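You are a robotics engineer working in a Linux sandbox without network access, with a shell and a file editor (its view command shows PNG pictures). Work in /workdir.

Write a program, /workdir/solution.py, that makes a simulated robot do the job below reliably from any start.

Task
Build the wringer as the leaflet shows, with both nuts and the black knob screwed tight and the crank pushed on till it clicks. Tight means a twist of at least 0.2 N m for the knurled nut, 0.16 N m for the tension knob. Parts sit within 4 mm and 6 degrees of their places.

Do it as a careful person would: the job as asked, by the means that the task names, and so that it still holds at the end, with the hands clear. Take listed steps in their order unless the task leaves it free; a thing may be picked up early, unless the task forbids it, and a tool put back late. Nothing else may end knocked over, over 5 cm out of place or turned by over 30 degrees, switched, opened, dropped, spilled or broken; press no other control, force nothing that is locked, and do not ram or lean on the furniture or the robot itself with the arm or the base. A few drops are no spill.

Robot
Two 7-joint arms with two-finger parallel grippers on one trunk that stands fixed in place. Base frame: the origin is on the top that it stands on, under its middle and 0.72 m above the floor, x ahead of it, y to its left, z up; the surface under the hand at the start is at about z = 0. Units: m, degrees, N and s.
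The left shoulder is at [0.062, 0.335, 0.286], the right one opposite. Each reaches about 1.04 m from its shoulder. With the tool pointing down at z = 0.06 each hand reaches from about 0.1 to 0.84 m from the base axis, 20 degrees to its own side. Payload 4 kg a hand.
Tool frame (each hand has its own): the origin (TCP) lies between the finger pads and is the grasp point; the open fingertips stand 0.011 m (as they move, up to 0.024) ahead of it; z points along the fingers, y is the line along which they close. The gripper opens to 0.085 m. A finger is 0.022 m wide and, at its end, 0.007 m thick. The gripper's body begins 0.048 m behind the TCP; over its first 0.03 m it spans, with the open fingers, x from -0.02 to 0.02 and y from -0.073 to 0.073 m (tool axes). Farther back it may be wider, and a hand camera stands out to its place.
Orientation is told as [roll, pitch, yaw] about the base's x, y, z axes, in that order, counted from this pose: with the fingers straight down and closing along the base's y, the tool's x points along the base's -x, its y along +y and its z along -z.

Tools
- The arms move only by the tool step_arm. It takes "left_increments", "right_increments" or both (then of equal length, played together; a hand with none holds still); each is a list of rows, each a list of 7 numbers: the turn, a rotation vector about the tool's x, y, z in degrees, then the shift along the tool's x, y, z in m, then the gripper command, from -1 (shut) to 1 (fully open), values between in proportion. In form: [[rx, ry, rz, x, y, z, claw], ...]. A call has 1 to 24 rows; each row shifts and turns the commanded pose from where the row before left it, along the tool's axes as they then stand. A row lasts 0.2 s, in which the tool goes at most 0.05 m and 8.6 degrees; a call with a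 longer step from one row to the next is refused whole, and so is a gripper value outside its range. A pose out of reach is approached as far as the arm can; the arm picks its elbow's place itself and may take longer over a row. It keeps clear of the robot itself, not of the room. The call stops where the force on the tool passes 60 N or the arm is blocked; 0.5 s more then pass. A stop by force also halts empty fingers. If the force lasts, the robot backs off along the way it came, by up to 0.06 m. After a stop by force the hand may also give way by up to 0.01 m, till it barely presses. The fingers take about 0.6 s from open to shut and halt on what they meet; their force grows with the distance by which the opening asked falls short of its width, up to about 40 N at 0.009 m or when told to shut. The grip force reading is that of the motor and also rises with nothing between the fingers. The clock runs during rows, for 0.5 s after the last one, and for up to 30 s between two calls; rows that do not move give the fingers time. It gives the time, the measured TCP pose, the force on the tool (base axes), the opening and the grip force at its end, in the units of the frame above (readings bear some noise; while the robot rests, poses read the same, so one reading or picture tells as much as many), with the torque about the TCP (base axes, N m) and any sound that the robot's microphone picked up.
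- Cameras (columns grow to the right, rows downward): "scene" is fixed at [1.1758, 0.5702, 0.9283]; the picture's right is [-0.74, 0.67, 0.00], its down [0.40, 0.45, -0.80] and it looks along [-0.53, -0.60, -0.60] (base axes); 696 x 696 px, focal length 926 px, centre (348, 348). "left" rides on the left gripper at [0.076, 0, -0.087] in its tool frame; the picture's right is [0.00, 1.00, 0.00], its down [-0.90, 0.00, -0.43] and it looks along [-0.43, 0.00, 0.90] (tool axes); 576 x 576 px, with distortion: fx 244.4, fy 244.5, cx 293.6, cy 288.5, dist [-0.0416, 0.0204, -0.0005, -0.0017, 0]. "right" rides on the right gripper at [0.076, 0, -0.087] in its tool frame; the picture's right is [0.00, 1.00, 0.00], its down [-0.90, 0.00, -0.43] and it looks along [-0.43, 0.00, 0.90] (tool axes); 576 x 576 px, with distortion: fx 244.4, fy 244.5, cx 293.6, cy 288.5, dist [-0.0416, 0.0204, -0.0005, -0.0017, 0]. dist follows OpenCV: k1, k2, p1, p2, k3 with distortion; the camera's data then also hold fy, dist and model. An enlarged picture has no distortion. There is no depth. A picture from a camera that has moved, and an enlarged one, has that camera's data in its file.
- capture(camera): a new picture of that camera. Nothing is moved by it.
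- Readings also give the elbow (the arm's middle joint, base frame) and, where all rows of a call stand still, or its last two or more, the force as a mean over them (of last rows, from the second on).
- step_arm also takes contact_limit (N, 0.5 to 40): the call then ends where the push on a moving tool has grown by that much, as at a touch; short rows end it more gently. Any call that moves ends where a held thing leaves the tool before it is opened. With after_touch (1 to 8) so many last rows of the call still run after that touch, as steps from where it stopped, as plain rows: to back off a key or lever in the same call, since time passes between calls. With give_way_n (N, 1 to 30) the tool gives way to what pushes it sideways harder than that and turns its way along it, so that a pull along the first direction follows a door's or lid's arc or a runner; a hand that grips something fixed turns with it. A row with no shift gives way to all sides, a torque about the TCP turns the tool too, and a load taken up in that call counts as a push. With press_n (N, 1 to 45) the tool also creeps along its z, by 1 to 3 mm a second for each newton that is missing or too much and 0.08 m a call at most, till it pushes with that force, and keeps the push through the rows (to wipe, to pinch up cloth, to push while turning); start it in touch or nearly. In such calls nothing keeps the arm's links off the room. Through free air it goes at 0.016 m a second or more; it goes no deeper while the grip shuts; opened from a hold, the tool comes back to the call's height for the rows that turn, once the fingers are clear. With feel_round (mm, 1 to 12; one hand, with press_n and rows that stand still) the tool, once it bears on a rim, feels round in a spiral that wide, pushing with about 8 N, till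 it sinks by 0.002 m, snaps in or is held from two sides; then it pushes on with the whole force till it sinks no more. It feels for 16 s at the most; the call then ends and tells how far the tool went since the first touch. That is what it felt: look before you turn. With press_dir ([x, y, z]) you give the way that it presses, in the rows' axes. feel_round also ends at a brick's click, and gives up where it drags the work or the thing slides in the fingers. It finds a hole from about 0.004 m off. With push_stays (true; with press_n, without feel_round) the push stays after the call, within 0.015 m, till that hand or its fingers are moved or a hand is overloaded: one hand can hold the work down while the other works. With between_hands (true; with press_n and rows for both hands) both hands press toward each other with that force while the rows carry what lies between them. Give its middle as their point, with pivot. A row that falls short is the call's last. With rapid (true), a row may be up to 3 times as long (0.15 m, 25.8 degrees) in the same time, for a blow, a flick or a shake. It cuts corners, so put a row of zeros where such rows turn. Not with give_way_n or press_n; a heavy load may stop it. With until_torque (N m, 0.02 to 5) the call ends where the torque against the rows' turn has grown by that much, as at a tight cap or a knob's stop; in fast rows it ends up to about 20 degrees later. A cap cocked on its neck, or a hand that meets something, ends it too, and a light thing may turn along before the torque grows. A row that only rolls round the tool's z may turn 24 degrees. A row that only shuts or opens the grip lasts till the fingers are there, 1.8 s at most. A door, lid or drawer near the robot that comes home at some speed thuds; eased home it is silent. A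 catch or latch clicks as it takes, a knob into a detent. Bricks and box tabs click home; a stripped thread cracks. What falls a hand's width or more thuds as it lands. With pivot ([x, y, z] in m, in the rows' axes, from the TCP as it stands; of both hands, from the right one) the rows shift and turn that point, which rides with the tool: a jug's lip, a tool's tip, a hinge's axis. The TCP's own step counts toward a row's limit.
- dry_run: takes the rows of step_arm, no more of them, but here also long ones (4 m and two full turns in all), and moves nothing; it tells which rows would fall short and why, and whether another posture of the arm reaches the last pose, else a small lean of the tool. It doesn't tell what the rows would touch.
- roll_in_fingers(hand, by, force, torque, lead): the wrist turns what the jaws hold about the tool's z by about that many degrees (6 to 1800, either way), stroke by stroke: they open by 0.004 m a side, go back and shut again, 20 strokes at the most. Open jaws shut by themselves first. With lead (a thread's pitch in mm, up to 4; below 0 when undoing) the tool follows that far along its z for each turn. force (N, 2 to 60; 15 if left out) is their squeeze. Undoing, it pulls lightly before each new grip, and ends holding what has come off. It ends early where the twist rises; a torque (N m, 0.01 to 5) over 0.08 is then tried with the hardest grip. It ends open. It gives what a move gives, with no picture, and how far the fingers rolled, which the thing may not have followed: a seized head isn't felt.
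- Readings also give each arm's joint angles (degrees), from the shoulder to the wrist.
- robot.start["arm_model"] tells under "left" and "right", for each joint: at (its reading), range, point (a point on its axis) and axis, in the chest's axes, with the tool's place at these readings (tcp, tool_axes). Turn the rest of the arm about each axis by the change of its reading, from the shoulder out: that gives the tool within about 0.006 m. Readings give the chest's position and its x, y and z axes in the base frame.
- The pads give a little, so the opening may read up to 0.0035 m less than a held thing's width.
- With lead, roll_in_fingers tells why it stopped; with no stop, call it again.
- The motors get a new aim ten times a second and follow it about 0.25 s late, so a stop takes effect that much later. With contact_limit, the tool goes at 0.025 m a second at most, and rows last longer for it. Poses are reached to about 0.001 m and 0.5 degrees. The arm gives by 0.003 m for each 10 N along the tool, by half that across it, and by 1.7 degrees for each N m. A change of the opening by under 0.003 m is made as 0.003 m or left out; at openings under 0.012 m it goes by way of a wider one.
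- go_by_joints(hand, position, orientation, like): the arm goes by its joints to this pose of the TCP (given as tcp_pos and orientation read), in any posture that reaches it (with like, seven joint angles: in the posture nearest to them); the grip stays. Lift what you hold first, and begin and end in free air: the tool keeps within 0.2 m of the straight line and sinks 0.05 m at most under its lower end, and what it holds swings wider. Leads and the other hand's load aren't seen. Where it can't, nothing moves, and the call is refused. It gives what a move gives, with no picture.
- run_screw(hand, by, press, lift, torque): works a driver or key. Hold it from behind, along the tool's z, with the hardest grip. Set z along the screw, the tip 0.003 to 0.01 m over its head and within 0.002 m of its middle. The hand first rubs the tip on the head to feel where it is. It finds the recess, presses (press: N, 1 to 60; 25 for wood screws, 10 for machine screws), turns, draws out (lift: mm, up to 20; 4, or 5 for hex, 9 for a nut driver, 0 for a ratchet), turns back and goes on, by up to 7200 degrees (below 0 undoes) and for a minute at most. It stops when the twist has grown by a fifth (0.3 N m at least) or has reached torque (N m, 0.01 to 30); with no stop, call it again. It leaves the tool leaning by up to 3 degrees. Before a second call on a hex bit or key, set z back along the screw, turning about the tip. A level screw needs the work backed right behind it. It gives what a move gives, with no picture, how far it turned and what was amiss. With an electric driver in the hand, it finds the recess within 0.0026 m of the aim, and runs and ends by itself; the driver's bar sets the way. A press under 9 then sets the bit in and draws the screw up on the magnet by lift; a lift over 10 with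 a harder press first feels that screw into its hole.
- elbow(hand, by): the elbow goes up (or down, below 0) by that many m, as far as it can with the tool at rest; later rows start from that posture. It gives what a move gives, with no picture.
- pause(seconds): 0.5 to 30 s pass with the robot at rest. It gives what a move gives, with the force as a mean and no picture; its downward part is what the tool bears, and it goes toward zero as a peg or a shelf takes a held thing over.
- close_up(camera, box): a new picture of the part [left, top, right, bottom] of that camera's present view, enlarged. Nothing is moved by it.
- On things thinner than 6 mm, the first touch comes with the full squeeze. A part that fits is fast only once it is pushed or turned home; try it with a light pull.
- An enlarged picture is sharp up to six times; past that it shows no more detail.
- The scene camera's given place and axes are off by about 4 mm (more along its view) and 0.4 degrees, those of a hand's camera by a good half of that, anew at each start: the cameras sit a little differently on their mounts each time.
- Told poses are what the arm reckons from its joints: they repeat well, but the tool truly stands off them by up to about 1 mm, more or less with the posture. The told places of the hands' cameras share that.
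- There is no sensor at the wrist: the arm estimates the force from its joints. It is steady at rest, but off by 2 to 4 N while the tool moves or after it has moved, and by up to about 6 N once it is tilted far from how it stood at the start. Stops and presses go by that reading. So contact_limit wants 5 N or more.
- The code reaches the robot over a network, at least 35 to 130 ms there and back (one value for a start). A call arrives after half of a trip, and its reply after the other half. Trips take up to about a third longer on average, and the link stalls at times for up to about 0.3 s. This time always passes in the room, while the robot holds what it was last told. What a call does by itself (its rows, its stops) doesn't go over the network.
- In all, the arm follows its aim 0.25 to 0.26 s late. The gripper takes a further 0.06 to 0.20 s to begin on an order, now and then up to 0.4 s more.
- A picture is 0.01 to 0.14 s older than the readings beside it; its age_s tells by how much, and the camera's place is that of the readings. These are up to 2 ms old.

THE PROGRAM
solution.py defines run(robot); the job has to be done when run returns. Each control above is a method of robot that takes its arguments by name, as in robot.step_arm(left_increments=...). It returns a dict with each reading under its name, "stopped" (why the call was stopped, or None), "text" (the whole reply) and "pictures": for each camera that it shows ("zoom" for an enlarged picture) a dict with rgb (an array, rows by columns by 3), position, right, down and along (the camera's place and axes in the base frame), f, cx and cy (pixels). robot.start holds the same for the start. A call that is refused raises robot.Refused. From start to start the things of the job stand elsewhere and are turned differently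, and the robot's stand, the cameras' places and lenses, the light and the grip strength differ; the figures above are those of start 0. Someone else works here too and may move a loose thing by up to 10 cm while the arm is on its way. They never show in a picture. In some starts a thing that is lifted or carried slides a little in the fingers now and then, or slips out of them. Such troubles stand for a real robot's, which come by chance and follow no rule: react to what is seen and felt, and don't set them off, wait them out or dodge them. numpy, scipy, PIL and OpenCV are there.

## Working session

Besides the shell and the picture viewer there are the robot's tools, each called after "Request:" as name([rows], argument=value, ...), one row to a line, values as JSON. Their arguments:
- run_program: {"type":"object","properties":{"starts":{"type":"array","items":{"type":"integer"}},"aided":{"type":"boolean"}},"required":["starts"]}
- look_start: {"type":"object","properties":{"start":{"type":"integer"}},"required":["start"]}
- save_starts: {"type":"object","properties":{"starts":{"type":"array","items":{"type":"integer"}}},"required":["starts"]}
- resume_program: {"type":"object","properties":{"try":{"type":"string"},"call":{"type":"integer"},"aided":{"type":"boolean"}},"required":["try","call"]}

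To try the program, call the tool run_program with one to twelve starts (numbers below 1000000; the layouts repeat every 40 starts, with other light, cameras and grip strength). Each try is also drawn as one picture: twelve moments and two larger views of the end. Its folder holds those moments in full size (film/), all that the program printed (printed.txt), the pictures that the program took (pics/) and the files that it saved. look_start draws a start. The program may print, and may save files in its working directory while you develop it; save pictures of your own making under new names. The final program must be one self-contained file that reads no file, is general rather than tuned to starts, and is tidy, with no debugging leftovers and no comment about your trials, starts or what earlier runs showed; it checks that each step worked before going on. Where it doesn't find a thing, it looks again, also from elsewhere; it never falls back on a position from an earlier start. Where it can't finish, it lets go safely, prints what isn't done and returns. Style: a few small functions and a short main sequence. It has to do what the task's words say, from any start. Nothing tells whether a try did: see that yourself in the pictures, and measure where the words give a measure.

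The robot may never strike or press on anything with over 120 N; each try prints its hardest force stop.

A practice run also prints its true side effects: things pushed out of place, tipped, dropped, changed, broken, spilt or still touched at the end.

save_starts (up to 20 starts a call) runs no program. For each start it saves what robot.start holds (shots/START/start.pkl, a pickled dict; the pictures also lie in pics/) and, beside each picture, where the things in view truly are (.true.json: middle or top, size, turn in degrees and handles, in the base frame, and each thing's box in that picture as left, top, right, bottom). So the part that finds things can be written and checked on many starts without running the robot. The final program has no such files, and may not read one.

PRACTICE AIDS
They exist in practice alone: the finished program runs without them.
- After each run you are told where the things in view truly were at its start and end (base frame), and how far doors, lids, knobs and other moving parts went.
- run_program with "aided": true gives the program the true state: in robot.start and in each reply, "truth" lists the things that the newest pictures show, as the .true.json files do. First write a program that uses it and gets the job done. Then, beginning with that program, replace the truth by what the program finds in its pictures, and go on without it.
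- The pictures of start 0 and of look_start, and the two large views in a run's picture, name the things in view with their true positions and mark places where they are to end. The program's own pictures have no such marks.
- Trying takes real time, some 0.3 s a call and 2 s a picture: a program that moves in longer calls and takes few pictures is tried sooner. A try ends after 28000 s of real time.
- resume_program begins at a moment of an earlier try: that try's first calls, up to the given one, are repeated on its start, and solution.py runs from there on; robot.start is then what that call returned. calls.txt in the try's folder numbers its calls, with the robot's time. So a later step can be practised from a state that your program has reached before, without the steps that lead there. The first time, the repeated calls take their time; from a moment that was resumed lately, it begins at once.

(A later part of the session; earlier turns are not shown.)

```bash
cd /workdir && for s in 5 9; do echo "=== $s"; grep -v '^   \[\|^   look' runs/023_start$s/log.txt | cut -c1-200 | head -150; done
```

```text
=== 5
  find (2.3s) frame 0.69/93 [ 399.8 -280.5   -0.3] [-0.   0.  -0.1] 
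  find (0.5s) pressure roller 0.75/65 [ 613.4 -280.7   29.6] [-89.2  90.  -89.2] err[-0.6 -0.7 -0.4] tilt 90.0/90
  find (1.0s) drive roller 0.72/68 [ 540.2 -280.7   29.5] [-0.   0.  -0.1] err[-0.8 -0.7 -0.5] tilt 0.0/90
  find (0.6s) bridge 0.87/62 [ 484.3 -665.7   16.8] [  0.  -0. -90.] err[-0.7 -0.7 -0.2] tilt 0.0/0
  find (1.4s) bar 0.76/53 [ 484.2 -495.5   15.8] [ 0.  0. 90.] err[-0.8 -0.5 -1.2] tilt 0.0/0
  find (1.5s) feed board 0.81/56 [ 484.4 -573.7   16.5] [ 0. -0. 90.] err[-0.6 -0.7 -0.5] tilt 0.0/0
  find (1.2s) drip pan 0.81/50 [434.9 104.8   7.4] [ 0. -0. 90.] err[-0.1 -0.2 -1.6] tilt 0.0/0
  find (0.9s) crank 0.79/52 [361.2 -34.9  77.6] [0.  0.  0.8] err[-0.4 -0.2 -0.7] tilt 0.0/90
  find (2.6s) fork 0.86/69 [ 439.9 -103.3    8.5] [-0.  -0.   7.3] err[-0.1 -0.3 -0.5] tilt 0.0/0
  find (2.8s) fork 0.87/65 [620.3  -7.5   7.9] [-0.   0.  32.9] err[ 0.3 -0.5 -1.1] tilt 0.0/0
  find (4.3s) knob 0.68/58 [599.  151.7  25.2] [110.6  90.   95.9] err[ 0.3 -0.1 -1.8] tilt 90.0/90
  find (1.3s) block 0.79/66 [407.9 -25.3   7.9] [  0.   -0.  163.3] err[-0.1 -0.3 -1.6] tilt 0.0/0
  find (1.1s) block 0.81/58 [530.1 -15.5   7.8] [-0.  -0.  -0.3] err[ 0.1 -0.5 -1.7] tilt 0.0/0
  find (0.6s) buffer 0.95/41 [477.1 -17.3   8.1] [   0.    -0.  -149.2] err[ 0.1 -0.3 -0.9] tilt 0.0/0
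  find (0.6s) buffer 0.92/44 [622.2 -84.5   8.2] [-0.  -0.  -6.6] err[ 0.2 -0.5 -0.8] tilt 0.0/0
  find (1.6s) nut 0.76/42 [660.2  60.4  -1.2] [  0.    0.  -93.3] err[ 0.2 -0.6 -1.7] tilt 0.0/0
  find (2.7s) nut 0.68/39 [460.9  41.8   9.2] [-7.8  0.3 -3.3] err[ 0.  -1.2 -0.4] tilt 7.8/0
  take_stock (28.3s) 
== STEP stow knob call 38 wall 139 cpu 30
  choose (0.3s) knob cost 25.3 seats False w 38 open 55 lean 15/15 part [599.  151.7  25.2] [110.6  90.   95.9] goal [214.9 368.5  26.2] [110.6  90.  -99.3]
    shaken 0.71->0.71/60
  inspect (0.4s) [598.5 151.6  26.1] [ -3.8 -90.  169.2] err[-0.3 -0.2 -0.9] tilt 90.0/90
  choose (0.2s) knob cost 25.3 seats False w 38 open 55 lean 15/15 part [598.5 151.6  26.1] [ -3.8 -90.  169.2] goal [214.9 368.5  26.2] [-29.9 -90.    0. ]
  take (0.0s) held-vs-plan [ 0.1 -0.2 -0. ] [-0.  -0.  -0.3]
    shaken 0.79->0.79/29
  track_frame (0.0s) 0.00/1 [ 399.8 -280.5    0. ] [ 0.   0.  -0.1]
  sight (0.2s) held change (tool axes) [ 0.4  0.2 -0. ] [-0.  -0.2  0.1] seated [586.8 104.1  43.4] [-179.9  -15.2  149.8] err[ 0.1  0.7 -0. ] tilt 90.2/90
  slide_in (0.0s) SHORT 0.1 off [-0.3  0.9  0.1]
  deliver (0.3s) 
  choose (0.1s) knob cost 12.1 seats True w 38 open 55 lean 45/45 part [614.9  88.8  26.2] [ 59.1 -89.4 -89.2] goal [153. 325.  13.] [0. 0. 0.]
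    shaken 0.83->0.83/63
  inspect (0.3s) [613.6  87.3  26.2] [  91.2  -83.3 -121.3] err[-0.3 -0.2 -0.8] tilt 90.1/90
  choose (0.1s) knob cost 14.0 seats True w 38 open 55 lean 46/45 part [613.6  87.3  26.2] [  91.2  -83.3 -121.3] goal [153. 325.  13.] [  0.   0. 180.]
  take (0.0s) held-vs-plan [-0.1  0.1  0.5] [-0.1  0.1 -0.4]
    shaken 0.76->0.76/27
  track_frame (0.0s) 0.00/1 [ 399.8 -280.5    0. ] [ 0.   0.  -0.1]
  tip_offset (0.0s) 0.67/19 [0.2 0.5 0. ]
  sight (0.2s) held change (tool axes) [ 0.1 -0.2  0.6] [-0.2 -0.8  0.1] seated [535.3  45.1  59.8] [180.   44.3 179.5] err[ 1.1 -0.4  0. ] tilt 1.1/1
  slide_in (0.0s) SHORT -0.1 off [-0.3  0.7 -0.1]
  deliver (0.2s) 
  seen_near (0.0s) knob 0.82/25 OFF 1.7 vs seat [-0.3 -1.7 -0.2] [-0.  -0.2 -0.2] err[ 1.6  0.  -0.2] tilt 0.2/0
  is_seated (0.0s) 
  stow_knob (2.4s) 
== STEP 0 drip pan call 80 wall 226 cpu 31
  choose (0.1s) drip pan cost 0.7 seats True w 58 open 75 lean 0/0 part [434.9 104.8   7.4] [ 0. -0. 90.] goal [ 0.  0. 25.] [0. 0. 0.]
    shaken 0.90->0.90/49
  inspect (0.6s) [434.5 104.8   8.2] [ 0.  0. 90.] err[-0.5 -0.2 -0.8] tilt 0.0/0
  choose (0.0s) drip pan cost 0.7 seats True w 58 open 75 lean 0/0 part [434.5 104.8   8.2] [ 0.  0. 90.] goal [ 0.  0. 25.] [0. 0. 0.]
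  take (0.0s) held-vs-plan [ 0.2  0.  -0.3] [ 0.1 -0.   0.4]
  deliver MISHAP: the drip pan slipped out
  is_seated (0.0s) 
  find (0.5s) drip pan 0.71/52 [436.4 105.9   8.1] [  0.   -0.  -90.1] err[-0.6 -0.1 -0.9] tilt 0.0/0
  look_for (0.9s) 
  choose (0.0s) drip pan cost 0.7 seats True w 58 open 75 lean 0/0 part [436.4 105.9   8.1] [  0.   -0.  -90.1] goal [ 0.  0. 25.] [0. 0. 0.]
    shaken 0.90->0.90/49
  inspect (0.6s) [436.2 106.1   8.4] [  0.  -0. -90.] err[-0.8  0.1 -0.6] tilt 0.0/0
  choose (0.0s) drip pan cost 0.7 seats True w 58 open 75 lean 0/0 part [436.2 106.1   8.4] [  0.  -0. -90.] goal [ 0.  0. 25.] [0. 0. 0.]
  take (0.0s) held-vs-plan [-0.1  0.   0.1] [ 0.1 -0.4  0.4]
    shaken 0.88->0.88/19
  track_frame (0.0s) 0.58/20 [ 399.7 -280.     0.8] [-0.  0.  0.]
  sight (0.2s) held change (tool axes) [ 0.5  0.2 -0.4] [ 0.1  0.  -0.1] seated [ 399.9 -279.6   52. ] [179.8  -0.4 -89.7] err[-0.7 -0.1 -0.6] tilt 0.1/0
  slide_in (0.0s) SHORT -0.9 off [ 0.7  0.1 -0.9]
  deliver (0.2s) 
  seen_near (0.2s) drip pan 0.90/23 OFF 1.5 vs seat [ 0.3  0.1 -1.4] [-0.   0.2 -0.4] err[ 0.   0.1 -0.6] tilt 0.2/0
  is_seated (0.2s) 
== STEP 1 fork call 137 wall 297 cpu 34
  choose (0.7s) fork cost 0.4 seats True w 22 open 39 lean 5/5 part [620.3  -7.5   7.9] [-0.   0.  32.9] goal [   0. -125.   79.] [0. 0. 0.]
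    shaken 0.92->0.92/64
  inspect (0.5s) [620.3  -7.6   9.3] [-0. -0. 33.] err[ 0.3 -0.6  0.3] tilt 0.0/0
  choose (0.1s) fork cost 0.4 seats True w 22 open 39 lean 5/5 part [620.3  -7.6   9.3] [-0. -0. 33.] goal [   0. -125.   79.] [0. 0. 0.]
  take (0.0s) held-vs-plan [-0.7 -0.1  0.6] [-0.1  0.  -0. ]
  deliver MISHAP: the fork slipped out
  is_seated (0.0s) 
  find (2.1s) fork none
  find (4.2s) fork none
  find (2.6s) fork 0.84/57 [577.1 -70.4  28.7] [ 90.8 -34.9  46.7] err[ 0.1  0.2 -1.6] tilt 90.7/90
  look_for (9.9s) 
  choose (0.8s) fork cost 10.1 seats True w 22 open 31 lean 0/0 part [ 439.9 -103.3    8.5] [-0.  -0.   7.3] goal [   0. -125.   79.] [0. 0. 0.]
    shaken 0.92->0.92/66
  inspect (0.5s) [ 439.1 -103.6    7.2] [   0.    -0.  -172.8] err[-0.9 -0.6 -1.8] tilt 0.0/0
  choose (0.5s) fork cost 11.7 seats True w 22 open 31 lean 0/0 part [ 439.1 -103.6    7.2] [   0.    -0.  -172.8] goal [   0. -125.   79.] [0. 0. 0.]
  take MISHAP: the fork slipped out
  is_seated (0.0s) 
  find (1.6s) fork 0.78/43 [ 441.1 -101.5    8.5] [  -0.    -0.  -171.3] err[ 0.1 -0.5 -0.5] tilt 0.0/0
  look_for (1.9s) 
  choose (0.7s) fork cost 6.5 seats True w 22 open 31 lean 0/0 part [ 441.1 -101.5    8.5] [  -0.    -0.  -171.3] goal [   0. -125.   79.] [0. 0. 0.]
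    shaken 0.93->0.93/66
  inspect (0.5s) [ 441.3 -101.2    8.6] [-0.  -0.   8.8] err[ 0.3 -0.2 -0.4] tilt 0.0/0
  choose (0.5s) fork cost 6.2 seats True w 22 open 31 lean 0/0 part [ 441.3 -101.2    8.6] [-0.  -0.   8.8] goal [   0. -125.   79.] [0. 0. 0.]
  take (0.0s) held-vs-plan [-0.4 -0.3  0.3] [-0.2  0.3 -0.2]
    shaken 0.90->0.90/26
  track_frame (0.0s) 0.69/21 [ 399.3 -280.2    0. ] [ 0.  -0.   0.1]
  sight (0.1s) held change (tool axes) [ 0.3  0.6 -0.3] [-0.9  0.   0.1] seated [ 399.5 -405.5  154.8] [-178.9    0.3   -0. ] err[-0.6 -0.4 -0.4] tilt 0.9/1
  slide_in (0.0s) SHORT -0.2 off [ 0.1 -0.9 -0.2]
  deliver (0.1s) 
  seen_near (0.0s) fork 0.90/22 OFF 0.6 vs seat [-0.1 -0.2 -0.6] [ 0. -0. -0.] err[-0.7 -0.5 -0.5] tilt 0.1/0
  is_seated (0.0s) 
== STEP 2 fork call 215 wall 433 cpu 51
  choose MISHAP: there is no way to grip the fork
  find (1.9s) fork none
  find (4.1s) fork none
  find (0.6s) fork none
  find (0.0s) fork none
  find (1.6s) fork none
  find (2.7s) fork 0.87/63 [576.8 -70.8  28.8] [ 90.  -35.4  46.8] err[-0.3 -0.3 -1.2] tilt 90.0/90
  look_for (12.9s) 
  choose (0.8s) fork cost 53.3 seats False w 42 open 51 lean 35/0 part [576.8 -70.8  28.8] [ 90.  -35.4  46.8] goal [ 16.3 353.7  20. ] [  90.    -0.  -150.1]
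    shaken 0.87->0.87/67
  inspect (0.5s) [576.8 -70.2  29.4] [ -90.1   35.5 -133.2] err[-0.3  0.2 -0.7] tilt 90.0/90
  choose (0.8s) fork cost 50.9 seats False w 42 open 51 lean 35/0 part [576.8 -70.2  29.4] [ -90.1   35.5 -133.2] goal [ 16.3 353.7  20. ] [  90.    -0.  -150.1]
  take (0.0s) held-vs-plan [ 0.1 -0.1  0.9] [-0.1  0.3 -0.1]
    shaken 0.90->0.90/29
  track_frame (0.0s) 0.00/1 [ 399.3 -280.2    0. ] [ 0.  -0.   0.1]
  sight (0.2s) held change (tool axes) [-0.2  0.1 -0.9] [-0.5 -0.1 -0. ] seated [392.8 112.6  37.4] [-179.4    0.2  119.9] err[ 0.2  0.1 -0.5] tilt 90.1/90
  slide_in (0.0s) SHORT -0.6 off [ 0.7  0.2 -0.6]
  deliver (0.3s) 
  choose (0.3s) fork cost 24.6 seats False w 42 open 59 lean 45/45 part [415.9  73.7  19.4] [  90.     0.2 -150.1] goal [  1.3 379.7   9. ] [ 0.   0.  59.9]
    shaken 0.92->0.92/60
  inspect (0.4s) [416.5  73.   19.7] [  90.     0.  -150.2] err[ 0.5 -1.  -0.3] tilt 90.0/90
  choose (0.3s) fork cost 24.6 seats False w 42 open 59 lean 45/45 part [416.5  73.   19.7] [  90.     0.  -150.2] goal [  1.3 379.7   9. ] [ 0.   0.  59.9]
  take (0.0s) held-vs-plan [-0.1 -0.1 -0.6] [-0.1 -0.  -0.1]
  deliver MISHAP: the fork slipped out
  is_seated (0.0s) 
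  find (2.1s) fork 0.76/58 [415.5  74.   20.6] [  90.    -0.  -150.4] err[-0.3  0.1  0.6] tilt 90.0/90
  look_for (2.4s) 
  choose (0.2s) fork cost 23.7 seats False w 42 open 59 lean 45/45 part [415.5  74.   20.6] [  90.    -0.  -150.4] goal [  1.3 379.7   9. ] [ 0.   0.  59.9]
  inspect MISHAP: the right arm fell short
  choose (0.2s) fork cost 23.8 seats False w 42 open 59 lean 45/45 part [415.5  74.   20.6] [  90.    -0.  -150.4] goal [  1.3 379.7   9. ] [   0.    -0.  -150.1]
    shaken 0.88->0.88/67
  inspect (0.5s) [416.3  74.1  19. ] [-90.   -0.   29.6] err[ 0.5  0.2 -1. ] tilt 90.0/90
  choose (0.2s) fork cost 24.7 seats False w 42 open 59 lean 45/45 part [416.3  74.1  19. ] [-90.   -0.   29.6] goal [  1.3 379.7   9. ] [   0.    -0.  -150.1]
  take (0.0s) held-vs-plan [ 0.7 -0.2  0.3] [-0.2  0.5  0. ]
    shaken 0.91->0.91/25
  track_frame (0.6s) 0.63/11 [ 399.3 -280.2    0. ] [ 0.  -0.   0.1]
  sight (0.8s) held change (tool axes) [1.8 0.1 0.8] [-0.1  1.7 -0. ] seated [391.8 114.3  63.4] [-179.7   47.2  120. ] err[ 0.8 -0.6 -0.6] tilt 1.4/2
  slide_in (0.0s) SHORT -0.3 off [ 0.5 -0.5 -0.3]
  deliver (0.8s) 
  choose (0.1s) fork cost 0.4 seats True w 22 open 39 lean 5/5 part [400.7  99.    8.7] [   0.     0.  -150.3] goal [  0. 125.  79.] [0. 0. 0.]
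    shaken 0.92->0.92/66
  inspect (0.5s) [399.4  99.2   7.8] [   0.     0.  -150.7] err[-0.6 -0.8 -1.2] tilt 0.0/0
  choose (0.1s) fork cost 0.4 seats True w 22 open 39 lean 5/5 part [399.4  99.2   7.8] [   0.     0.  -150.7] goal [  0. 125.  79.] [0. 0. 0.]
  take (0.0s) held-vs-plan [ 0.  -0.3 -0.7] [-0.2  0.1  0.3]
    shaken 0.60->0.90/26
  track_frame (0.0s) 0.69/15 [ 399.4 -280.4    0.1] [ 0.   0.  -0.2]
  sight (0.2s) held change (tool axes) [0.8 0.3 4. ] [ 0.  -0.3 -0.4] seated [ 400.8 -155.4  158.2] [-179.9    4.8   -0.3] err[-0.3  0.  -0.5] tilt 0.4/1
  slide_in (0.0s) SHORT -0.3 off [-0.4  0.6 -0.3]
  deliver (0.2s) 
  seen_near (0.0s) fork 0.90/23 OFF 0.9 vs seat [ 0.3  0.2 -0.8] [-0. -0.  0.] err[ 0.1 -0.2 -0.6] tilt 0.0/0
  is_seated (0.1s) 
== STEP 3 drive roller call 362 wall 667 cpu 73
=== 9
  find (1.4s) frame 0.69/95 [ 299.7 -280.6    0.2] [-0.   0.   0.1] 
  find (2.1s) pressure roller 0.59/64 [ 513.9 -280.9   30.1] [98. 90. 98.] err[-0.1 -0.9  0.1] tilt 90.0/90
  find (5.7s) drive roller 0.62/68 [ 440.8 -280.9   29.9] [-81.4  90.  -81.3] err[-0.2 -0.9 -0.1] tilt 90.0/90
  find (0.6s) bridge 0.77/63 [ 385.9 -703.1   16.2] [ -1.9 -19.5  94.9] err[-0.2  0.6  1.8] tilt 19.5/20
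  find (1.1s) bar 0.72/53 [ 384.3 -495.4   17.4] [ 0.  0. 90.] err[-0.7 -0.4  0.4] tilt 0.0/0
  find (2.1s) feed board 0.69/56 [ 384.7 -573.3   18.5] [ 0.  0. 90.] err[-0.3 -0.3  1.5] tilt 0.0/0
  find (1.7s) drip pan 0.70/59 [350.9 159.1   7.4] [ -0.6 -10.7 -83.6] err[-0.3  0.3  0.2] tilt 10.7/11
  find (0.9s) crank 0.80/52 [261.1 -34.9  78.7] [-0.   0.   0.7] err[-0.4 -0.2  0.3] tilt 0.0/90
  find (2.9s) fork 0.84/69 [361.1 -99.    9.8] [ 0.  -0.  -4.9] err[0.1 0.  0.8] tilt 0.0/0
  find (2.7s) fork 0.85/59 [349.9  -5.1   9.3] [-0.  -0.   0.1] err[-0.1 -0.1  0.3] tilt 0.0/0
  find (3.9s) knob 0.57/60 [481.9 106.   27.1] [-150.3   90.   -66.3] err[-0.6  0.9  0.1] tilt 90.0/90
  find (1.0s) block 0.71/58 [455.8 -26.4   7.5] [-0.   0.  12.9] err[ 0.8 -0.4 -2. ] tilt 0.0/0
  find (4.6s) block 0.70/58 [430.7 -71.    6.9] [ -0.   -0.  179.9] err[ 0.7 -1.  -2.6] tilt 0.0/0
  find (0.5s) buffer 0.71/44 [529.  -50.4   9.4] [  0.   -0.  159.4] err[ 0.  -0.4  0.4] tilt 0.0/0
  find (0.5s) buffer 0.75/44 [533.  -95.3   9.7] [  0.   0. 163.] err[ 0.  -0.3  0.7] tilt 0.0/0
  find (0.8s) nut 0.88/39 [329.8  63.7   8.8] [  0.   0. 163.] err[-0.2 -0.3 -0.7] tilt 0.0/0
  find (0.8s) nut 0.72/42 [517.3  79.2   9.2] [-0.  -0.  90.9] err[ 0.3  0.2 -0.3] tilt 0.0/0
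  take_stock (34.7s) 
== STEP stow knob call 38 wall 148 cpu 37
  choose (1.1s) knob cost 28.1 seats False w 8 open 25 lean 0/0 part [481.9 106.   27.1] [-150.3   90.   -66.3] goal [ 85.1 376.5  26.2] [149.9 -90.    0. ]
    shaken 0.81->0.81/61
  inspect (0.4s) [482.  106.4  27. ] [-23.6 -90.  -71.7] err[-0.9  1.3 -0. ] tilt 90.0/90
  choose (0.6s) knob cost 28.1 seats False w 8 open 25 lean 0/0 part [482.  106.4  27. ] [-23.6 -90.  -71.7] goal [ 85.1 376.5  26.2] [149.9 -90.    0. ]
  take (0.0s) held-vs-plan [-0.2 -0.   0.4] [-0.1  0.2 -0.1]
    shaken 0.80->0.80/29
  track_frame (0.0s) 0.00/1 [ 299.7 -280.6    0. ] [0.  0.  0.1]
  sight (0.2s) held change (tool axes) [-0.   0.1  0.6] [0.1 0.5 0.1] seated [393.7  90.5  46.8] [-180.     0.7  -29.9] err[-0.6  0.6 -0. ] tilt 89.3/90
  slide_in (0.0s) SHORT 0.0 off [0.1 0.5 0. ]
  deliver (0.2s) 
  choose (0.1s) knob cost 13.7 seats True w 38 open 55 lean 45/45 part [384.   96.6  26.2] [ 22.9 -89.7 126.8] goal [153. 325.  13.] [0. 0. 0.]
    shaken 0.79->0.79/64
  inspect (0.4s) [385.5  99.3  25.6] [ -89.6   75.8 -117.7] err[-1.2  0.5 -0.4] tilt 89.9/90
  choose (0.2s) knob cost 23.2 seats True w 35 open 52 lean 47/45 part [385.5  99.3  25.6] [ -89.6   75.8 -117.7] goal [153. 325.  13.] [ 0.  0. 45.]
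  take (0.0s) held-vs-plan [-0.2 -0.2  0.3] [-0.2 -0.3 -0.3]
    shaken 0.88->0.88/21
  track_frame (0.0s) 0.00/1 [ 299.7 -280.6    0. ] [0.  0.  0.1]
  tip_offset (0.0s) 0.00/1 [-0. -0.  0.]
  sight (0.1s) held change (tool axes) [1.  0.3 1.4] [-1.2  4.1  1.9] seated [438.8  57.1  60.9] [179.9 -41.2 -42.6] err[ 0.2 -0.8 -0.4] tilt 4.2/0
  slide_in (0.0s) SHORT -0.7 off [ 1.1 -0.7 -0.7]
  deliver (0.1s) 
  seen_near (0.0s) knob 0.87/22 OFF 1.0 vs seat [ 1.  -0.4  0.6] [ 0.1 -0.5 -1.3] err[-1.3  1.   0.6] tilt 0.5/0
  is_seated (0.0s) 
  stow_knob (4.6s) 
== STEP 0 drip pan call 79 wall 245 cpu 40
  choose (0.1s) drip pan cost 1.2 seats True w 58 open 75 lean 11/13 part [350.9 159.1   7.4] [ -0.6 -10.7 -83.6] goal [ 0.   0.  31.5] [ 0. 13.  0.]
    shaken 0.88->0.88/49
  inspect (0.6s) [350.2 158.5   7.3] [ -0.8 -10.9 -83.7] err[-0.9 -0.2  0.1] tilt 10.9/11
  choose (0.1s) drip pan cost 1.2 seats True w 58 open 75 lean 11/13 part [350.2 158.5   7.3] [ -0.8 -10.9 -83.7] goal [ 0.   0.  31.5] [ 0. 13.  0.]
  take (0.0s) held-vs-plan [-0.5 -0.   0.6] [-0.1  0.3  0.4]
  deliver MISHAP: the drip pan slipped out
  is_seated (0.0s) 
  find (0.6s) drip pan 0.76/58 [339.9 103.   15.7] [ -0.2  14.6 104.6] err[ 0.1 -0.1 -0.7] tilt 14.6/16
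  look_for (1.0s) 
  choose (0.1s) drip pan cost 1.5 seats True w 58 open 75 lean 15/13 part [339.9 103.   15.7] [ -0.2  14.6 104.6] goal [ 0.   0.  31.5] [ 0. 13.  0.]
    shaken 0.91->0.91/49
  inspect (0.5s) [339.6 103.   17.4] [ -0.6  16.1 104.7] err[-0.3  0.2  0.9] tilt 16.1/16
  choose (0.1s) drip pan cost 1.6 seats True w 58 open 75 lean 16/13 part [339.6 103.   17.4] [ -0.6  16.1 104.7] goal [ 0.   0.  31.5] [ 0. 13.  0.]
  take (0.0s) held-vs-plan [-0.7 -0.2  0.6] [-0.3 -0.2  0.2]
    shaken 0.69->0.86/20
  track_frame (0.0s) 0.65/18 [ 299.5 -279.5    1.1] [ 0.  0. -0.]
  sight (0.3s) held change (tool axes) [1.1 0.3 5.9] [-0.1 -0.4 -0.3] seated [ 306.9 -280.    64.8] [-166.5   -0.6   89.7] err[0.2 0.5 0.4] tilt 12.8/13
  slide_in (0.0s) SHORT -0.5 off [ 0.   0.6 -0.5]
  deliver (0.3s) 
  track_frame (0.1s) 0.62/86 [ 299.6 -281.     0.1] [-0.  -0.   0.2]
    shaken 0.67->0.72/50
  seen_near (1.0s) drip pan 0.72/50 OFF 9.4 vs seat [-3.9  0.9 -3.4] [-0.3 10.2 -0.3] err[-3.1 -1.1 -3.5] tilt 10.2/0
  is_seated MISHAP: the drip pan is not in its seat
  choose (0.7s) drip pan cost 3.5 seats True w 58 open 75 lean 10/13 part [ 295.8 -280.2   21.7] [-0.3 10.2 -0.1] goal [-0.  -0.  31.5] [-0. 13. -0.]
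    shaken 0.79->0.79/48
  inspect (0.6s) [ 300.8 -279.1   25.2] [   0.    0. -180.] err[-0.2 -0.1  0.2] tilt 0.0/0
  choose (0.8s) drip pan cost 5.0 seats True w 58 open 75 lean 10/16 part [ 300.8 -279.1   25.2] [   0.    0. -180.] goal [-0.  -0.  31.5] [-0. 13. -0.]
  take (0.0s) held-vs-plan [-0.2 -0.   0.6] [-0.  -0.1  0.3]
    shaken 0.82->0.82/19
  track_frame (0.0s) 0.68/23 [ 299.8 -279.8    0.2] [ 0.  -0.   0.1]
  sight (0.2s) held change (tool axes) [-0.2  0.   0.7] [-0.2  0.7 -0.2] seated [ 306.1 -281.6   58.8] [-166.6   -9.2   88. ] err[-0.4  0.8 -1.1] tilt 12.6/13
  slide_in (0.0s) SHORT -1.2 off [ 0.1  0.2 -1.2]
  deliver (0.2s) 
  seen_near (0.2s) drip pan 0.81/27 OFF 1.6 vs seat [-0.2  0.3 -0.8] [0.  1.4 0.1] err[-1.1  0.5 -0.6] tilt 1.4/0
  is_seated (0.2s) 
== STEP 1 fork call 171 wall 371 cpu 46
  choose (0.8s) fork cost 1.6 seats True w 22 open 39 lean 5/5 part [349.9  -5.1   9.3] [-0.  -0.   0.1] goal [  -0. -125.   79.] [0. 0. 0.]
    shaken 0.90->0.90/64
  inspect (0.5s) [349.6  -5.    9.4] [ -0.    0.  179.9] err[-0.4  0.   0.4] tilt 0.0/0
  choose (0.1s) fork cost 1.6 seats True w 22 open 39 lean 5/5 part [349.6  -5.    9.4] [ -0.    0.  179.9] goal [  -0. -125.   79.] [0. 0. 0.]
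  take (0.0s) held-vs-plan [-0.1 -0.4 -0.1] [-0.3  0.2  0.3]
    shaken 0.90->0.90/27
  track_frame (0.0s) 0.65/21 [ 299.2 -280.5    0. ] [ 0.  -0.   0.3]
  sight (0.1s) held change (tool axes) [-0.2  0.3  0.2] [ 0.3  0.3 -0.2] seated [ 298.6 -405.4  154.7] [180.   -4.5   0.4] err[ 0.2 -0.6  0.2] tilt 0.3/0
  slide_in (0.0s) SHORT -0.1 off [ 0.4  0.3 -0.1]
  deliver (0.1s) 
  seen_near (0.1s) fork 0.89/20 OFF 0.9 vs seat [-0.6 -0.7 -0.2] [-0.1  0.  -0.1] err[-0.8 -0.2 -0.2] tilt 0.1/0
  is_seated (0.1s) 
== STEP 2 fork call 190 wall 426 cpu 48
  choose (0.5s) fork cost 1.9 seats True w 22 open 31 lean 5/5 part [361.1 -99.    9.8] [ 0.  -0.  -4.9] goal [  0. 125.  79.] [0. 0. 0.]
    shaken 0.91->0.91/66
  inspect (0.5s) [361.1 -99.3  10.2] [-0.  -0.  -4.8] err[ 0.1 -0.3  1.2] tilt 0.0/0
  choose (0.5s) fork cost 2.0 seats True w 22 open 31 lean 5/5 part [361.1 -99.3  10.2] [-0.  -0.  -4.8] goal [  0. 125.  79.] [0. 0. 0.]
  take (0.0s) held-vs-plan [-0.3 -0.3  0.6] [-0.2  0.1  0.1]
    shaken 0.88->0.88/26
  track_frame (0.0s) 0.68/15 [ 299.6 -280.4    0.1] [0.  0.  0.1]
  sight (0.1s) held change (tool axes) [-0.4 -0.1  1. ] [ 1.1  0.4 -0.1] seated [ 302.4 -155.   156.3] [179.1   5.5   0.1] err[ 0.1 -0.5 -0.7] tilt 1.2/1
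  slide_in (0.0s) SHORT 1.8 off [ 0.3 -0.5  1.8]
  deliver (0.1s) 
  seen_near (0.0s) fork 0.91/24 OFF 1.1 vs seat [ 0.1 -1.2 -0.2] [-0.1  0.  -0.2] err[-0.6 -0.6 -0.1] tilt 0.1/0
  is_seated (0.0s) 
== STEP 3 drive roller call 209 wall 479 cpu 50
  choose (0.1s) drive roller cost 0.9 seats True w 42 open 59 lean 0/8 part [ 440.8 -280.9   29.9] [-81.4  90.  -81.3] goal [ 0.  0. 94.] [-0.  8. -0.]
    shaken 0.81->0.81/63
  inspect (0.5s) [ 440.4 -279.3   29.7] [ 99.6 -90.  -99.6] err[-0.6  0.7 -0.3] tilt 90.0/90
  choose (0.1s) drive roller cost 0.9 seats True w 42 open 59 lean 0/8 part [ 440.4 -279.3   29.7] [ 99.6 -90.  -99.6] goal [ 0.  0. 94.] [-0.  8. -0.]
  take (0.0s) held-vs-plan [ 0.  -0.   0.3] [-0.   0.   0.1]
    shaken 0.78->0.78/21
  track_frame (0.0s) 0.75/24 [ 300.  -280.1   -0.1] [ 0. -0.  0.]
  sight (0.2s) held change (tool axes) [ 0.2  0.1 -1.5] [ 0.1  0.2 -0.2] seated [ 301.3 -280.3  105.1] [-172.1    0.2   90. ] err[ 0.1 -0.4  0.3] tilt 8.0/90
  slide_in (0.0s) SHORT 0.6 off [-0.4 -1.   0.6]
  deliver (0.2s) 
  seen_near (0.2s) drive roller 0.82/32 OFF 1.4 vs seat [-0.6 -1.1 -0.5] [-0.2 -0.8  0.1] err[-0.7 -0.2 -0.6] tilt 0.8/90
  is_seated (0.2s) 
== STEP 4 pressure roller call 239 wall 523 cpu 51
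  choose (0.1s) pressure roller cost 0.8 seats True w 42 open 59 lean 0/8 part [ 513.9 -280.9   30.1] [98. 90. 98.] goal [  0.  -0. 136.] [-0.  8. -0.]
    shaken 0.79->0.79/60
  inspect (0.5s) [ 513.7 -279.5   30.7] [ 0.6 53.6  0.5] err[-0.3  0.5  0.7] tilt 53.6/90
  choose (0.1s) pressure roller cost 0.9 seats True w 42 open 59 lean 4/8 part [ 513.7 -279.5   30.7] [ 0.6 53.6  0.5] goal [  0.  -0. 136.] [-0.  8. -0.]
  take (0.0s) held-vs-plan [-0.  -0.1  0.1] [-0.4 -0.2  0.4]
    shaken 0.76->0.76/21
  track_frame (0.0s) 0.75/25 [ 300.1 -280.2    0.1] [ 0. -0.  0.]
  sight (0.2s) held change (tool axes) [-0.4  0.3 -0.1] [ 0.1  0.5 -0.3] seated [ 301.6 -279.7  148.4] [-171.8    0.3   90.2] err[ 0.2 -0.5  1.1] tilt 7.7/90
  slide_in (0.0s) SHORT 1.3 off [ 0.2 -0.6  1.3]
  deliver (0.3s) 
  seen_near (0.2s) pressure roller 0.79/31 OFF 1.2 vs seat [-0.8 -0.4 -0.4] [-0.3 -0.   0.2] err[ 0.3  0.4 -0.3] tilt 0.3/90
  is_seated (0.2s) 
== STEP 5 block call 269 wall 562 cpu 52
  choose (0.6s) block cost 1.3 seats True w 22 open 39 lean 5/5 part [455.8 -26.4   7.5] [-0.   0.  12.9] goal [   0.  -125.   141.3] [0. 0. 0.]
    shaken 0.87->0.87/62
  inspect (0.4s) [454.1 -25.9   9. ] [   0.    0. -167.] err[-0.9  0.1 -0.5] tilt 0.0/0
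  choose (0.4s) block cost 2.3 seats True w 22 open 31 lean 5/5 part [454.1 -25.9   9. ] [   0.    0. -167.] goal [   0.  -125.   141.3] [0. 0. 0.]
  take (0.0s) held-vs-plan [-0.2  0.2  0.6] [ 0.4 -0.2 -0.1]
    shaken 0.86->0.86/26
  track_frame (0.0s) 0.62/17 [ 298.4 -280.2   -0.1] [0.  0.  0.5]
  sight (0.2s) held change (tool axes) [ 0.2 -0.  -0.1] [-0.1  0.2  0.1] seated [ 297.8 -405.   176.9] [179.7  -4.9   0.5] err[ 0.3  0.3 -0.7] tilt 0.3/0
  slide_in (0.0s) SHORT 0.1 off [-0.  -0.2  0.1]
  deliver (0.2s) 
  seen_near (0.1s) block 0.80/24 OFF 0.7 vs seat [-0.3 -0.7  0.3] [-0.2  0.2  0.1] err[-0.7  0.2 -0. ] tilt 0.2/0
  is_seated (0.1s) 
== STEP 6 block call 289 wall 598 cpu 54
  choose (0.1s) block cost 0.5 seats True w 22 open 39 lean 5/5 part [430.7 -71.    6.9] [ -0.   -0.  179.9] goal [  0.  125.  141.3] [0. 0. 0.]
    shaken 0.90->0.90/62
  inspect (0.4s) [428.8 -70.1   8.3] [-0. -0.  0.] err[-1.2 -0.1 -1.2] tilt 0.0/0
  choose (0.1s) block cost 0.5 seats True w 22 open 39 lean 5/5 part [428.8 -70.1   8.3] [-0. -0.  0.] goal [  0.  125.  141.3] [0. 0. 0.]
  take (0.0s) held-vs-plan [ 0.3  0.  -0.5] [0.  0.  0.1]
```

```bash
cd /workdir && cat src/00_head.py src/10_geometry.py src/20_parts.py src/25_kinds.py
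```

```text
import itertools
from contextlib import suppress
from dataclasses import dataclass, field, replace
from functools import lru_cache

import cv2
import numpy as np
from scipy.sparse.csgraph import dijkstra
from scipy.spatial import ConvexHull, cKDTree
from scipy.spatial.transform import Rotation

# ---------------------------------------------------------------- geometry (mm and degrees throughout)

X, Y, Z = np.eye(3)


def unit(v):
    v = np.asarray(v, float)
    return v / np.maximum(np.linalg.norm(v, axis=-1, keepdims=True), 1e-9)


def pose(position=(0, 0, 0), axes=np.eye(3)):
    result = np.eye(4)
    result[:3, :3], result[:3, 3] = axes, position
    return result


def shift(x=0.0, y=0.0, z=0.0):
    return pose((x, y, z))


def turn(axis, degrees):
    return pose(axes=Rotation.from_rotvec(unit(axis) * np.radians(degrees)).as_matrix())


def inverse(t):
    return pose(-t[:3, :3].T @ t[:3, 3], t[:3, :3].T)


def apply(t, points):
    return np.asarray(points, float) @ t[:3, :3].T + t[:3, 3]


def twist(step):
    """The pose for a shift (first three numbers) and a rotation vector (last three)."""
    return pose(step[:3], Rotation.from_rotvec(step[3:], degrees=True).as_matrix())


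def untwist(t):
    return np.r_[t[:3, 3], Rotation.from_matrix(t[:3, :3]).as_rotvec(degrees=True)]


def close(a, b, distance, degrees):
    miss = untwist(inverse(a) @ b)
    return np.linalg.norm(miss[:3]) < distance and np.linalg.norm(miss[3:]) < degrees


def angle(a, b):
    return np.degrees(np.arccos(np.clip(unit(a) @ unit(b), -1, 1)))


def swing(a, b):
    """The shortest turn that takes direction a to direction b."""
    axis = np.cross(a, b)
    if np.linalg.norm(axis) < 1e-6:
        axis = np.cross(a, (0.3, 0.5, 0.8))
    return turn(axis, angle(a, b))


def heading(t):
    return turn(Z, np.degrees(np.arctan2(t[1, 0], t[0, 0])))


def level(t):
    return shift(*t[:2, 3]) @ heading(t)


def box(x, y, z, chamfer=0.0):
    """Corners of a box from its three spans; the chamfer runs round its top."""
    x, y, z = sorted(x), sorted(y), sorted(z)
    corners = [(a, b, c) for a in x for b in y for c in (z[0], z[1] - chamfer)]
    if chamfer:
        corners += [(a, b, z[1]) for a in (x[0] + chamfer, x[1] - chamfer) for b in (y[0] + chamfer, y[1] - chamfer)]
    return np.array(corners, float)


def rod(profile, at=np.eye(4), sides=24):
    """Corners of a turned piece from (height, radius) pairs along the z of `at`."""
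    a = np.arange(sides) * 2 * np.pi / sides
    return apply(at, np.vstack([np.c_[r * np.cos(a), r * np.sin(a), np.full(sides, z)] for z, r in profile]))


def hull_edges(corners):
    """The face planes of a convex piece, and its edges as (start, end, normal, normal)."""
    hull = ConvexHull(corners)
    planes = hull.equations
    same = np.abs(planes[:, None] - planes[None]).max(2) < 1e-4
    face = same.argmax(1)
    edges = [(*corners[np.delete(hull.simplices[i], k)], planes[i, :3], planes[j, :3])
             for i in range(len(planes)) for k, j in enumerate(hull.neighbors[i]) if face[i] < face[j]]
    return planes[np.unique(face)], edges


class Shape:
    """A body made of convex pieces, with sample points along its edges and round the mouths of its holes."""

    def __init__(self, pieces, holes=(), bevel=0.0, spacing=2.0, smooth=False):
        self.pieces, self.bevel = pieces, bevel
        hulls = [hull_edges(p) for p in pieces]
        self.planes = np.vstack([planes for planes, _ in hulls])
        self.first = np.cumsum([0] + [len(planes) for planes, _ in hulls[:-1]])
        self.corners = np.vstack(pieces)
        self.middle = (self.corners.min(0) + self.corners.max(0)) / 2
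        self.radius = np.linalg.norm(self.corners - self.middle, axis=1).max()
        samples = []
        for a, b, n1, n2 in (edge for _, edges in hulls for edge in edges):
            count = max(1, round(np.linalg.norm(b - a) / spacing))
            samples += [(a + (b - a) * (i + 0.5) / count, unit(b - a), n1, n2) for i in range(count)]
        samples = np.array(samples)
        point, _, n1, n2 = samples.transpose(1, 0, 2)
        flush = [self.distance(point + 0.4 * unit(np.cross(a, np.cross(b, a))) - 0.01 * a) < 0 for a, b in ((n1, n2), (n2, n1))]
        samples = samples[~(flush[0] | flush[1]) & (self.distance(point + 0.3 * unit(n1 + n2)) >= 0)]
        self.skin = samples[:, 0]
        crease = (samples[:, 2] * samples[:, 3]).sum(1) < (-1 if smooth else 0.85)
        for at, radius in holes:
            ring = apply(at, [(radius * np.cos(a), radius * np.sin(a), 0) for a in np.arange(24) * np.pi / 12])
            samples = np.vstack([samples, [(p, unit(np.cross(at[:3, 2], p - at[:3, 3])), at[:3, 2], at[:3, 2]) for p in ring]])
        self.samples = samples
        self.crease = np.r_[crease, np.ones(len(samples) - len(crease), bool)]

    def distance(self, points):
        """Roughly how far each point lies outside the body; below zero inside."""
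        heights = points @ self.planes[:, :3].T + self.planes[:, 3]
        return np.maximum.reduceat(heights, self.first, axis=1).min(1)

    def hides(self, points, eye, margin=-0.3):
        """Which points have the body, grown by the margin, between them and the eye."""
        rays = eye - points
        along = np.clip(((self.middle - points) * rays).sum(1) / (rays * rays).sum(1), 0, 1)
        near = np.linalg.norm(points + along[:, None] * rays - self.middle, axis=1) < self.radius + 3
        hidden = np.zeros(len(points), bool)
        if near.any():
            height = points[near] @ self.planes[:, :3].T + self.planes[:, 3] - margin
            climb = rays[near] @ self.planes[:, :3].T
            crossing = -height / np.where(np.abs(climb) < 1e-9, 1e-9, climb)
            enter = np.maximum.reduceat(np.where(climb < 0, crossing, 0), self.first, axis=1)
            leave = np.minimum.reduceat(np.where(climb >= 0, crossing, 1), self.first, axis=1)
            hidden[near] = (np.maximum(enter, 0) < leave).any(1)
        return hidden

    def edges_from(self, eye, most):
        """Points, directions and outline flags of the edges that the body shows to the eye, up to so many."""
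        point, tangent, n1, n2 = self.samples.transpose(1, 0, 2)
        view = unit(eye - point)
        facing1, facing2 = (view * n1).sum(1), (view * n2).sum(1)
        outline = facing1 * facing2 < 0
        shown = np.flatnonzero(outline | (self.crease & (facing1 > 0.1) & (facing2 > 0.1)))
        shown = shown[::1 + len(shown) // most]
        shown = shown[~self.hides(point[shown], eye)]
        point, tangent, n1, n2, view, outline = (a[shown] for a in (point, tangent, n1, n2, view, outline))
        sideways = unit(np.cross(tangent, view))
        flip = np.where((sideways * (n1 + n2)).sum(1) < 0, -1, 1)[:, None]
        outward = np.where(outline[:, None], sideways * flip, unit(n1 + n2))
        core = point - self.bevel * (n1 + n2) / (1 + (n1 * n2).sum(1, keepdims=True))
        return core + self.bevel * outward, tangent * flip, outline

# ---------------------------------------------------------------- the kit (each shape stands as it does in the wringer)

SIDES = (1, -1)
ALONG_Y = turn(X, -90)


def frame_shape():
    pieces = [box((-60, 85.5), (-148.5, 148.5), (11, 23.5), 1.2)]
    for s in SIDES:
        y = (s * 119, s * 131)
        pieces += [box((-31, 31), y, (23.5, 78)), box((15, 31), y, (78, 199), 2), box((-31, -15), y, (78, 199), 2),
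                   box((31, 78), y, (88.5, 100.5)), box((57, 69), y, (23.5, 88.5)),
                   rod([(199, 3), (224, 3), (225, 2)], shift(-s * 23, s * 125), 12),
                   rod([(100.5, 3.9), (114, 3.9), (115, 2.9)], shift(62, s * 125), 12),
                   box((-12, 12), (s * 101, s * 106), (23.5, 28), 1)]
        pieces += [box((t * 31, t * 35.5), (s * 58, s * 82), (23.5, 28), 1) for t in SIDES]
    return Shape(pieces, bevel=0.4, spacing=3)


def pan_shape():
    walls = [box((s * 26.1, s * 28.7), (-99.85, 99.85), (2, 24)) for s in SIDES]
    walls += [box((-26.1, 26.1), (s * 97.35, s * 99.85), (2, 24)) for s in SIDES]
    return Shape([box((-28.7, 28.7), (-99.85, 99.85), (0, 2))] + walls, bevel=0.3, spacing=4)


def lips(height):
    return [box((s * 14.6, s * 21), (t * 6.6, t * 11), (0, height)) for s in SIDES for t in SIDES]


def roller_shape(*extra):
    return Shape([rod([(-97.3, 20), (-96.3, 21), (96.3, 21), (97.3, 20)], ALONG_Y),
                  rod([(-112.8, 7), (-110.8, 9), (110.8, 9), (112.8, 7)], ALONG_Y, 16),
                  rod([(-141, 6), (141, 6)], ALONG_Y, 16), *extra], spacing=4)


def plate_shape(half_width, half_length, height, holes, bevel):
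    mouths = [(shift(x, y, height), radius) for x, y, radius in holes]
    return Shape([box((-half_width, half_width), (-half_length, half_length), (0, height))], mouths, bevel, spacing=4)


def knob_shape():
    lobes = np.array([(s * x * k, t * y * k, z) for s in SIDES for t in SIDES for x, y in ((0, 19.2), (2.9, 18.2), (7.6, 13.5))
                      for z, k in ((30, 0.65), (33.8, 1), (43.1, 1), (46, 0.81))])
    return Shape([apply(turn(Z, a), lobes) for a in (0, 60, 120)]
                 + [rod([(24, 8), (30, 8)]), rod([(0, 3.15), (0.8, 3.95), (24, 3.95)], sides=16)], spacing=1.5, smooth=True)


def crank_shape():
    outline = ((6.6, 10), (9, 8.8), (10.2, 6), (10.2, -61.1), (9, -63.9), (6.6, -65.1))
    arm = np.array([(s * x, y, z) for s in SIDES for y in (19, 25.6) for x, z in outline])
    return Shape([rod([(0, 10.5), (19, 10.5)], ALONG_Y), arm,
                  rod([(25.6, 10.4), (77.5, 10.4), (81.5, 8)], shift(z=-58.8) @ ALONG_Y)], [(turn(X, 90), 5.15)])


FRAME = frame_shape()
BOARD = Shape([box((-74, 245), (-429, 431), (0, 9))], bevel=0.4, spacing=6)
HOLDER = Shape([rod([(0, 11), (28, 11)])], [(shift(z=28), 4.9)])
CRADLE = Shape([box((s * 11 - 39.7, s * 17 - 39.7), (257, 323), (9, 40.5)) for s in SIDES], bevel=0.4)
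RACKS = Shape([box((x - 3.5, x + 3.5), (y - half, y + half), (9, 17)) for x in (15, 155) for y, half in ((-215, 13), (-293, 23), (-385, 28))])
PAN = pan_shape()
FORK = Shape([box((-14.6, 14.6), (-11, 11), (0, 8.5))] + lips(60)
             + [box((s * 6.5, s * 14.6), (-11, 11), (8.5, 60), 1.9) for s in SIDES], bevel=0.4)
DRIVE = roller_shape(rod([(141, 4.8), (158.3, 4.8), (159, 4.1)], ALONG_Y, 16))
ROLLER = roller_shape()
BLOCK = Shape([box((-14.6, 14.6), (-11, 11), (0, 21.8)), rod([(21.8, 4), (43.8, 4), (45, 2.8)], sides=16)] + lips(21.8),
              bevel=0.3, spacing=1.5)
BUFFER = Shape([rod([(0, 10.9), (16, 10.9)])], [(shift(z=16), 4.3), (turn(X, 180), 4.3)], spacing=1.5)
BAR = plate_shape(12.85, 136.6, 8, [(0, s * 125, 4.85) for s in SIDES], 0.45)
BRIDGE = plate_shape(30, 140, 14, [(-s * 23, s * 125, 3.3) for s in SIDES] + [(0, 0, 4.2)], 1)
NUT = Shape([rod([(5, 13.5), (15, 13.5)]), rod([(0, 7.7), (5, 7.7)])], [(shift(z=15), 3.3), (turn(X, 180), 3.3)], spacing=1.5)
KNOB = knob_shape()
FEED = plate_shape(23, 136, 8, [(0, s * 125, 4.3) for s in SIDES], 0.3)
CRANK = crank_shape()
BRIDGED_FRAME = Shape(FRAME.pieces + [BRIDGE.corners + 199 * Z], [(shift(z=213), 4.2)], bevel=0.7, spacing=3)

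# Colours are spans of log(red / green), log(blue / green) and log brightness, all against the kit board's.
BLUE = ((-1.5, -0.2), (0.18, 1.2), (-1.6, 1))
RED = ((0.33, 2), (-0.6, 0.05), (-1.3, 0.6))
YELLOW = ((-0.12, 0.45), (-2.5, -0.42), (-2.2, 0.5))
WOOD = ((0.02, 0.2), (-0.33, -0.08), (-0.5, 0.4))
WHITE = ((-0.25, 0.06), (-0.07, 0.3), (0.08, 1))
GREY = ((-0.22, 0.03), (0.045, 0.4), (-0.8, 1))
BLACK = ((-0.25, 0.18), (-0.17, 0.4), (-5, -0.7))


def resting(*ups, step=12, period=360):
    """The ways to lie with each of these directions of a part upward."""
    return [[turn(Z, yaw) @ swing(up, Z) for yaw in np.arange(0, period, step)] for up in ups]


def tumbled(*tilts):
    """The ways for a round part to lie with its axis so far from upright."""
    return [[turn(Z, yaw) @ turn(Y, tilt) for yaw in np.arange(0, 360, 18 / max(np.sin(np.radians(tilt)), 0.05))] for tilt in tilts]


def turns(axis, count):
    return [turn(axis, 360 * i / count) for i in range(count)]


def either_way_up(twins, height):
    return twins + [shift(z=height) @ turn(Y, 180) @ twin for twin in twins]


@dataclass(eq=False)
class Kind:
    """How a part looks and lies; its twins are the poses in which it is the same, its ups the ways to set it down,
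    and squeeze is how far under its width the fingers are told to close."""

    name: str
    shape: Shape
    colour: tuple
    girth: float
    zone: tuple
    rests: list
    twins: list
    ups: tuple = (Z,)
    squeeze: float = np.inf


@dataclass(eq=False)
class Part:
    kind: Kind
    at: np.ndarray
    width: float = 0.0


MIDDLE, LEFT_END, RIGHT_END = (90, 0, 0), (100, 340, 0), (85, -330, 0)
KINDS = {kind.name: kind for kind in (
    Kind("frame", FRAME, BLUE, 120, MIDDLE, resting(Z, step=4), turns(Z, 1)),
    Kind("holder", HOLDER, WOOD, 22, LEFT_END, [], turns(Z, 1)),
    Kind("pressure roller", ROLLER, RED, 42, MIDDLE, resting(Z, step=3, period=180), [a @ b for a in turns(Z, 2) for b in turns(Y, 36)]),
    Kind("drive roller", DRIVE, WHITE, 42, MIDDLE, resting(Z, step=3), turns(Y, 36)),
    Kind("bridge", BRIDGE, BLUE, 60, RIGHT_END, resting(Z, step=3, period=180), turns(Z, 2)),
    Kind("bar", BAR, GREY, 26, RIGHT_END, resting(Z, step=2.5, period=180), either_way_up(turns(Z, 2), 8)),
    Kind("feed board", FEED, WOOD, 46, RIGHT_END, resting(Z, step=2.5, period=180), either_way_up(turns(Z, 2), 8)),
    Kind("drip pan", PAN, GREY, 58, LEFT_END, resting(Z, step=4, period=180), turns(Z, 2)),
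    Kind("crank", CRANK, BLUE, 20, LEFT_END, resting(Z, X, -X, (0, 3, 1), (0, -1, -1), step=10), turns(Z, 1), ((0, 3, 1),)),
    Kind("fork", FORK, YELLOW, 30, LEFT_END, resting(Z, -Z, period=180) + resting(Y, X), turns(Z, 2), (Z, Y)),
    Kind("knob", KNOB, BLACK, 30, LEFT_END, resting(Z, -Z, period=60) + tumbled(67, 90, 110, 133), turns(Z, 6), (X,)),
    Kind("block", BLOCK, GREY, 26, LEFT_END, resting(Z, period=180) + resting(Y, X, (0, 8, -7), (4, 0, -3)), turns(Z, 2), (Z, Y)),
    Kind("buffer", BUFFER, BLACK, 20, LEFT_END, tumbled(0, 25, 50, 90), either_way_up(turns(Z, 36), 16), (Z, X), 5),
    Kind("nut", NUT, YELLOW, 24, LEFT_END, tumbled(0, 22, 45, 68, 90, 140, 180), turns(Z, 36), (Z, X)),
)}
```

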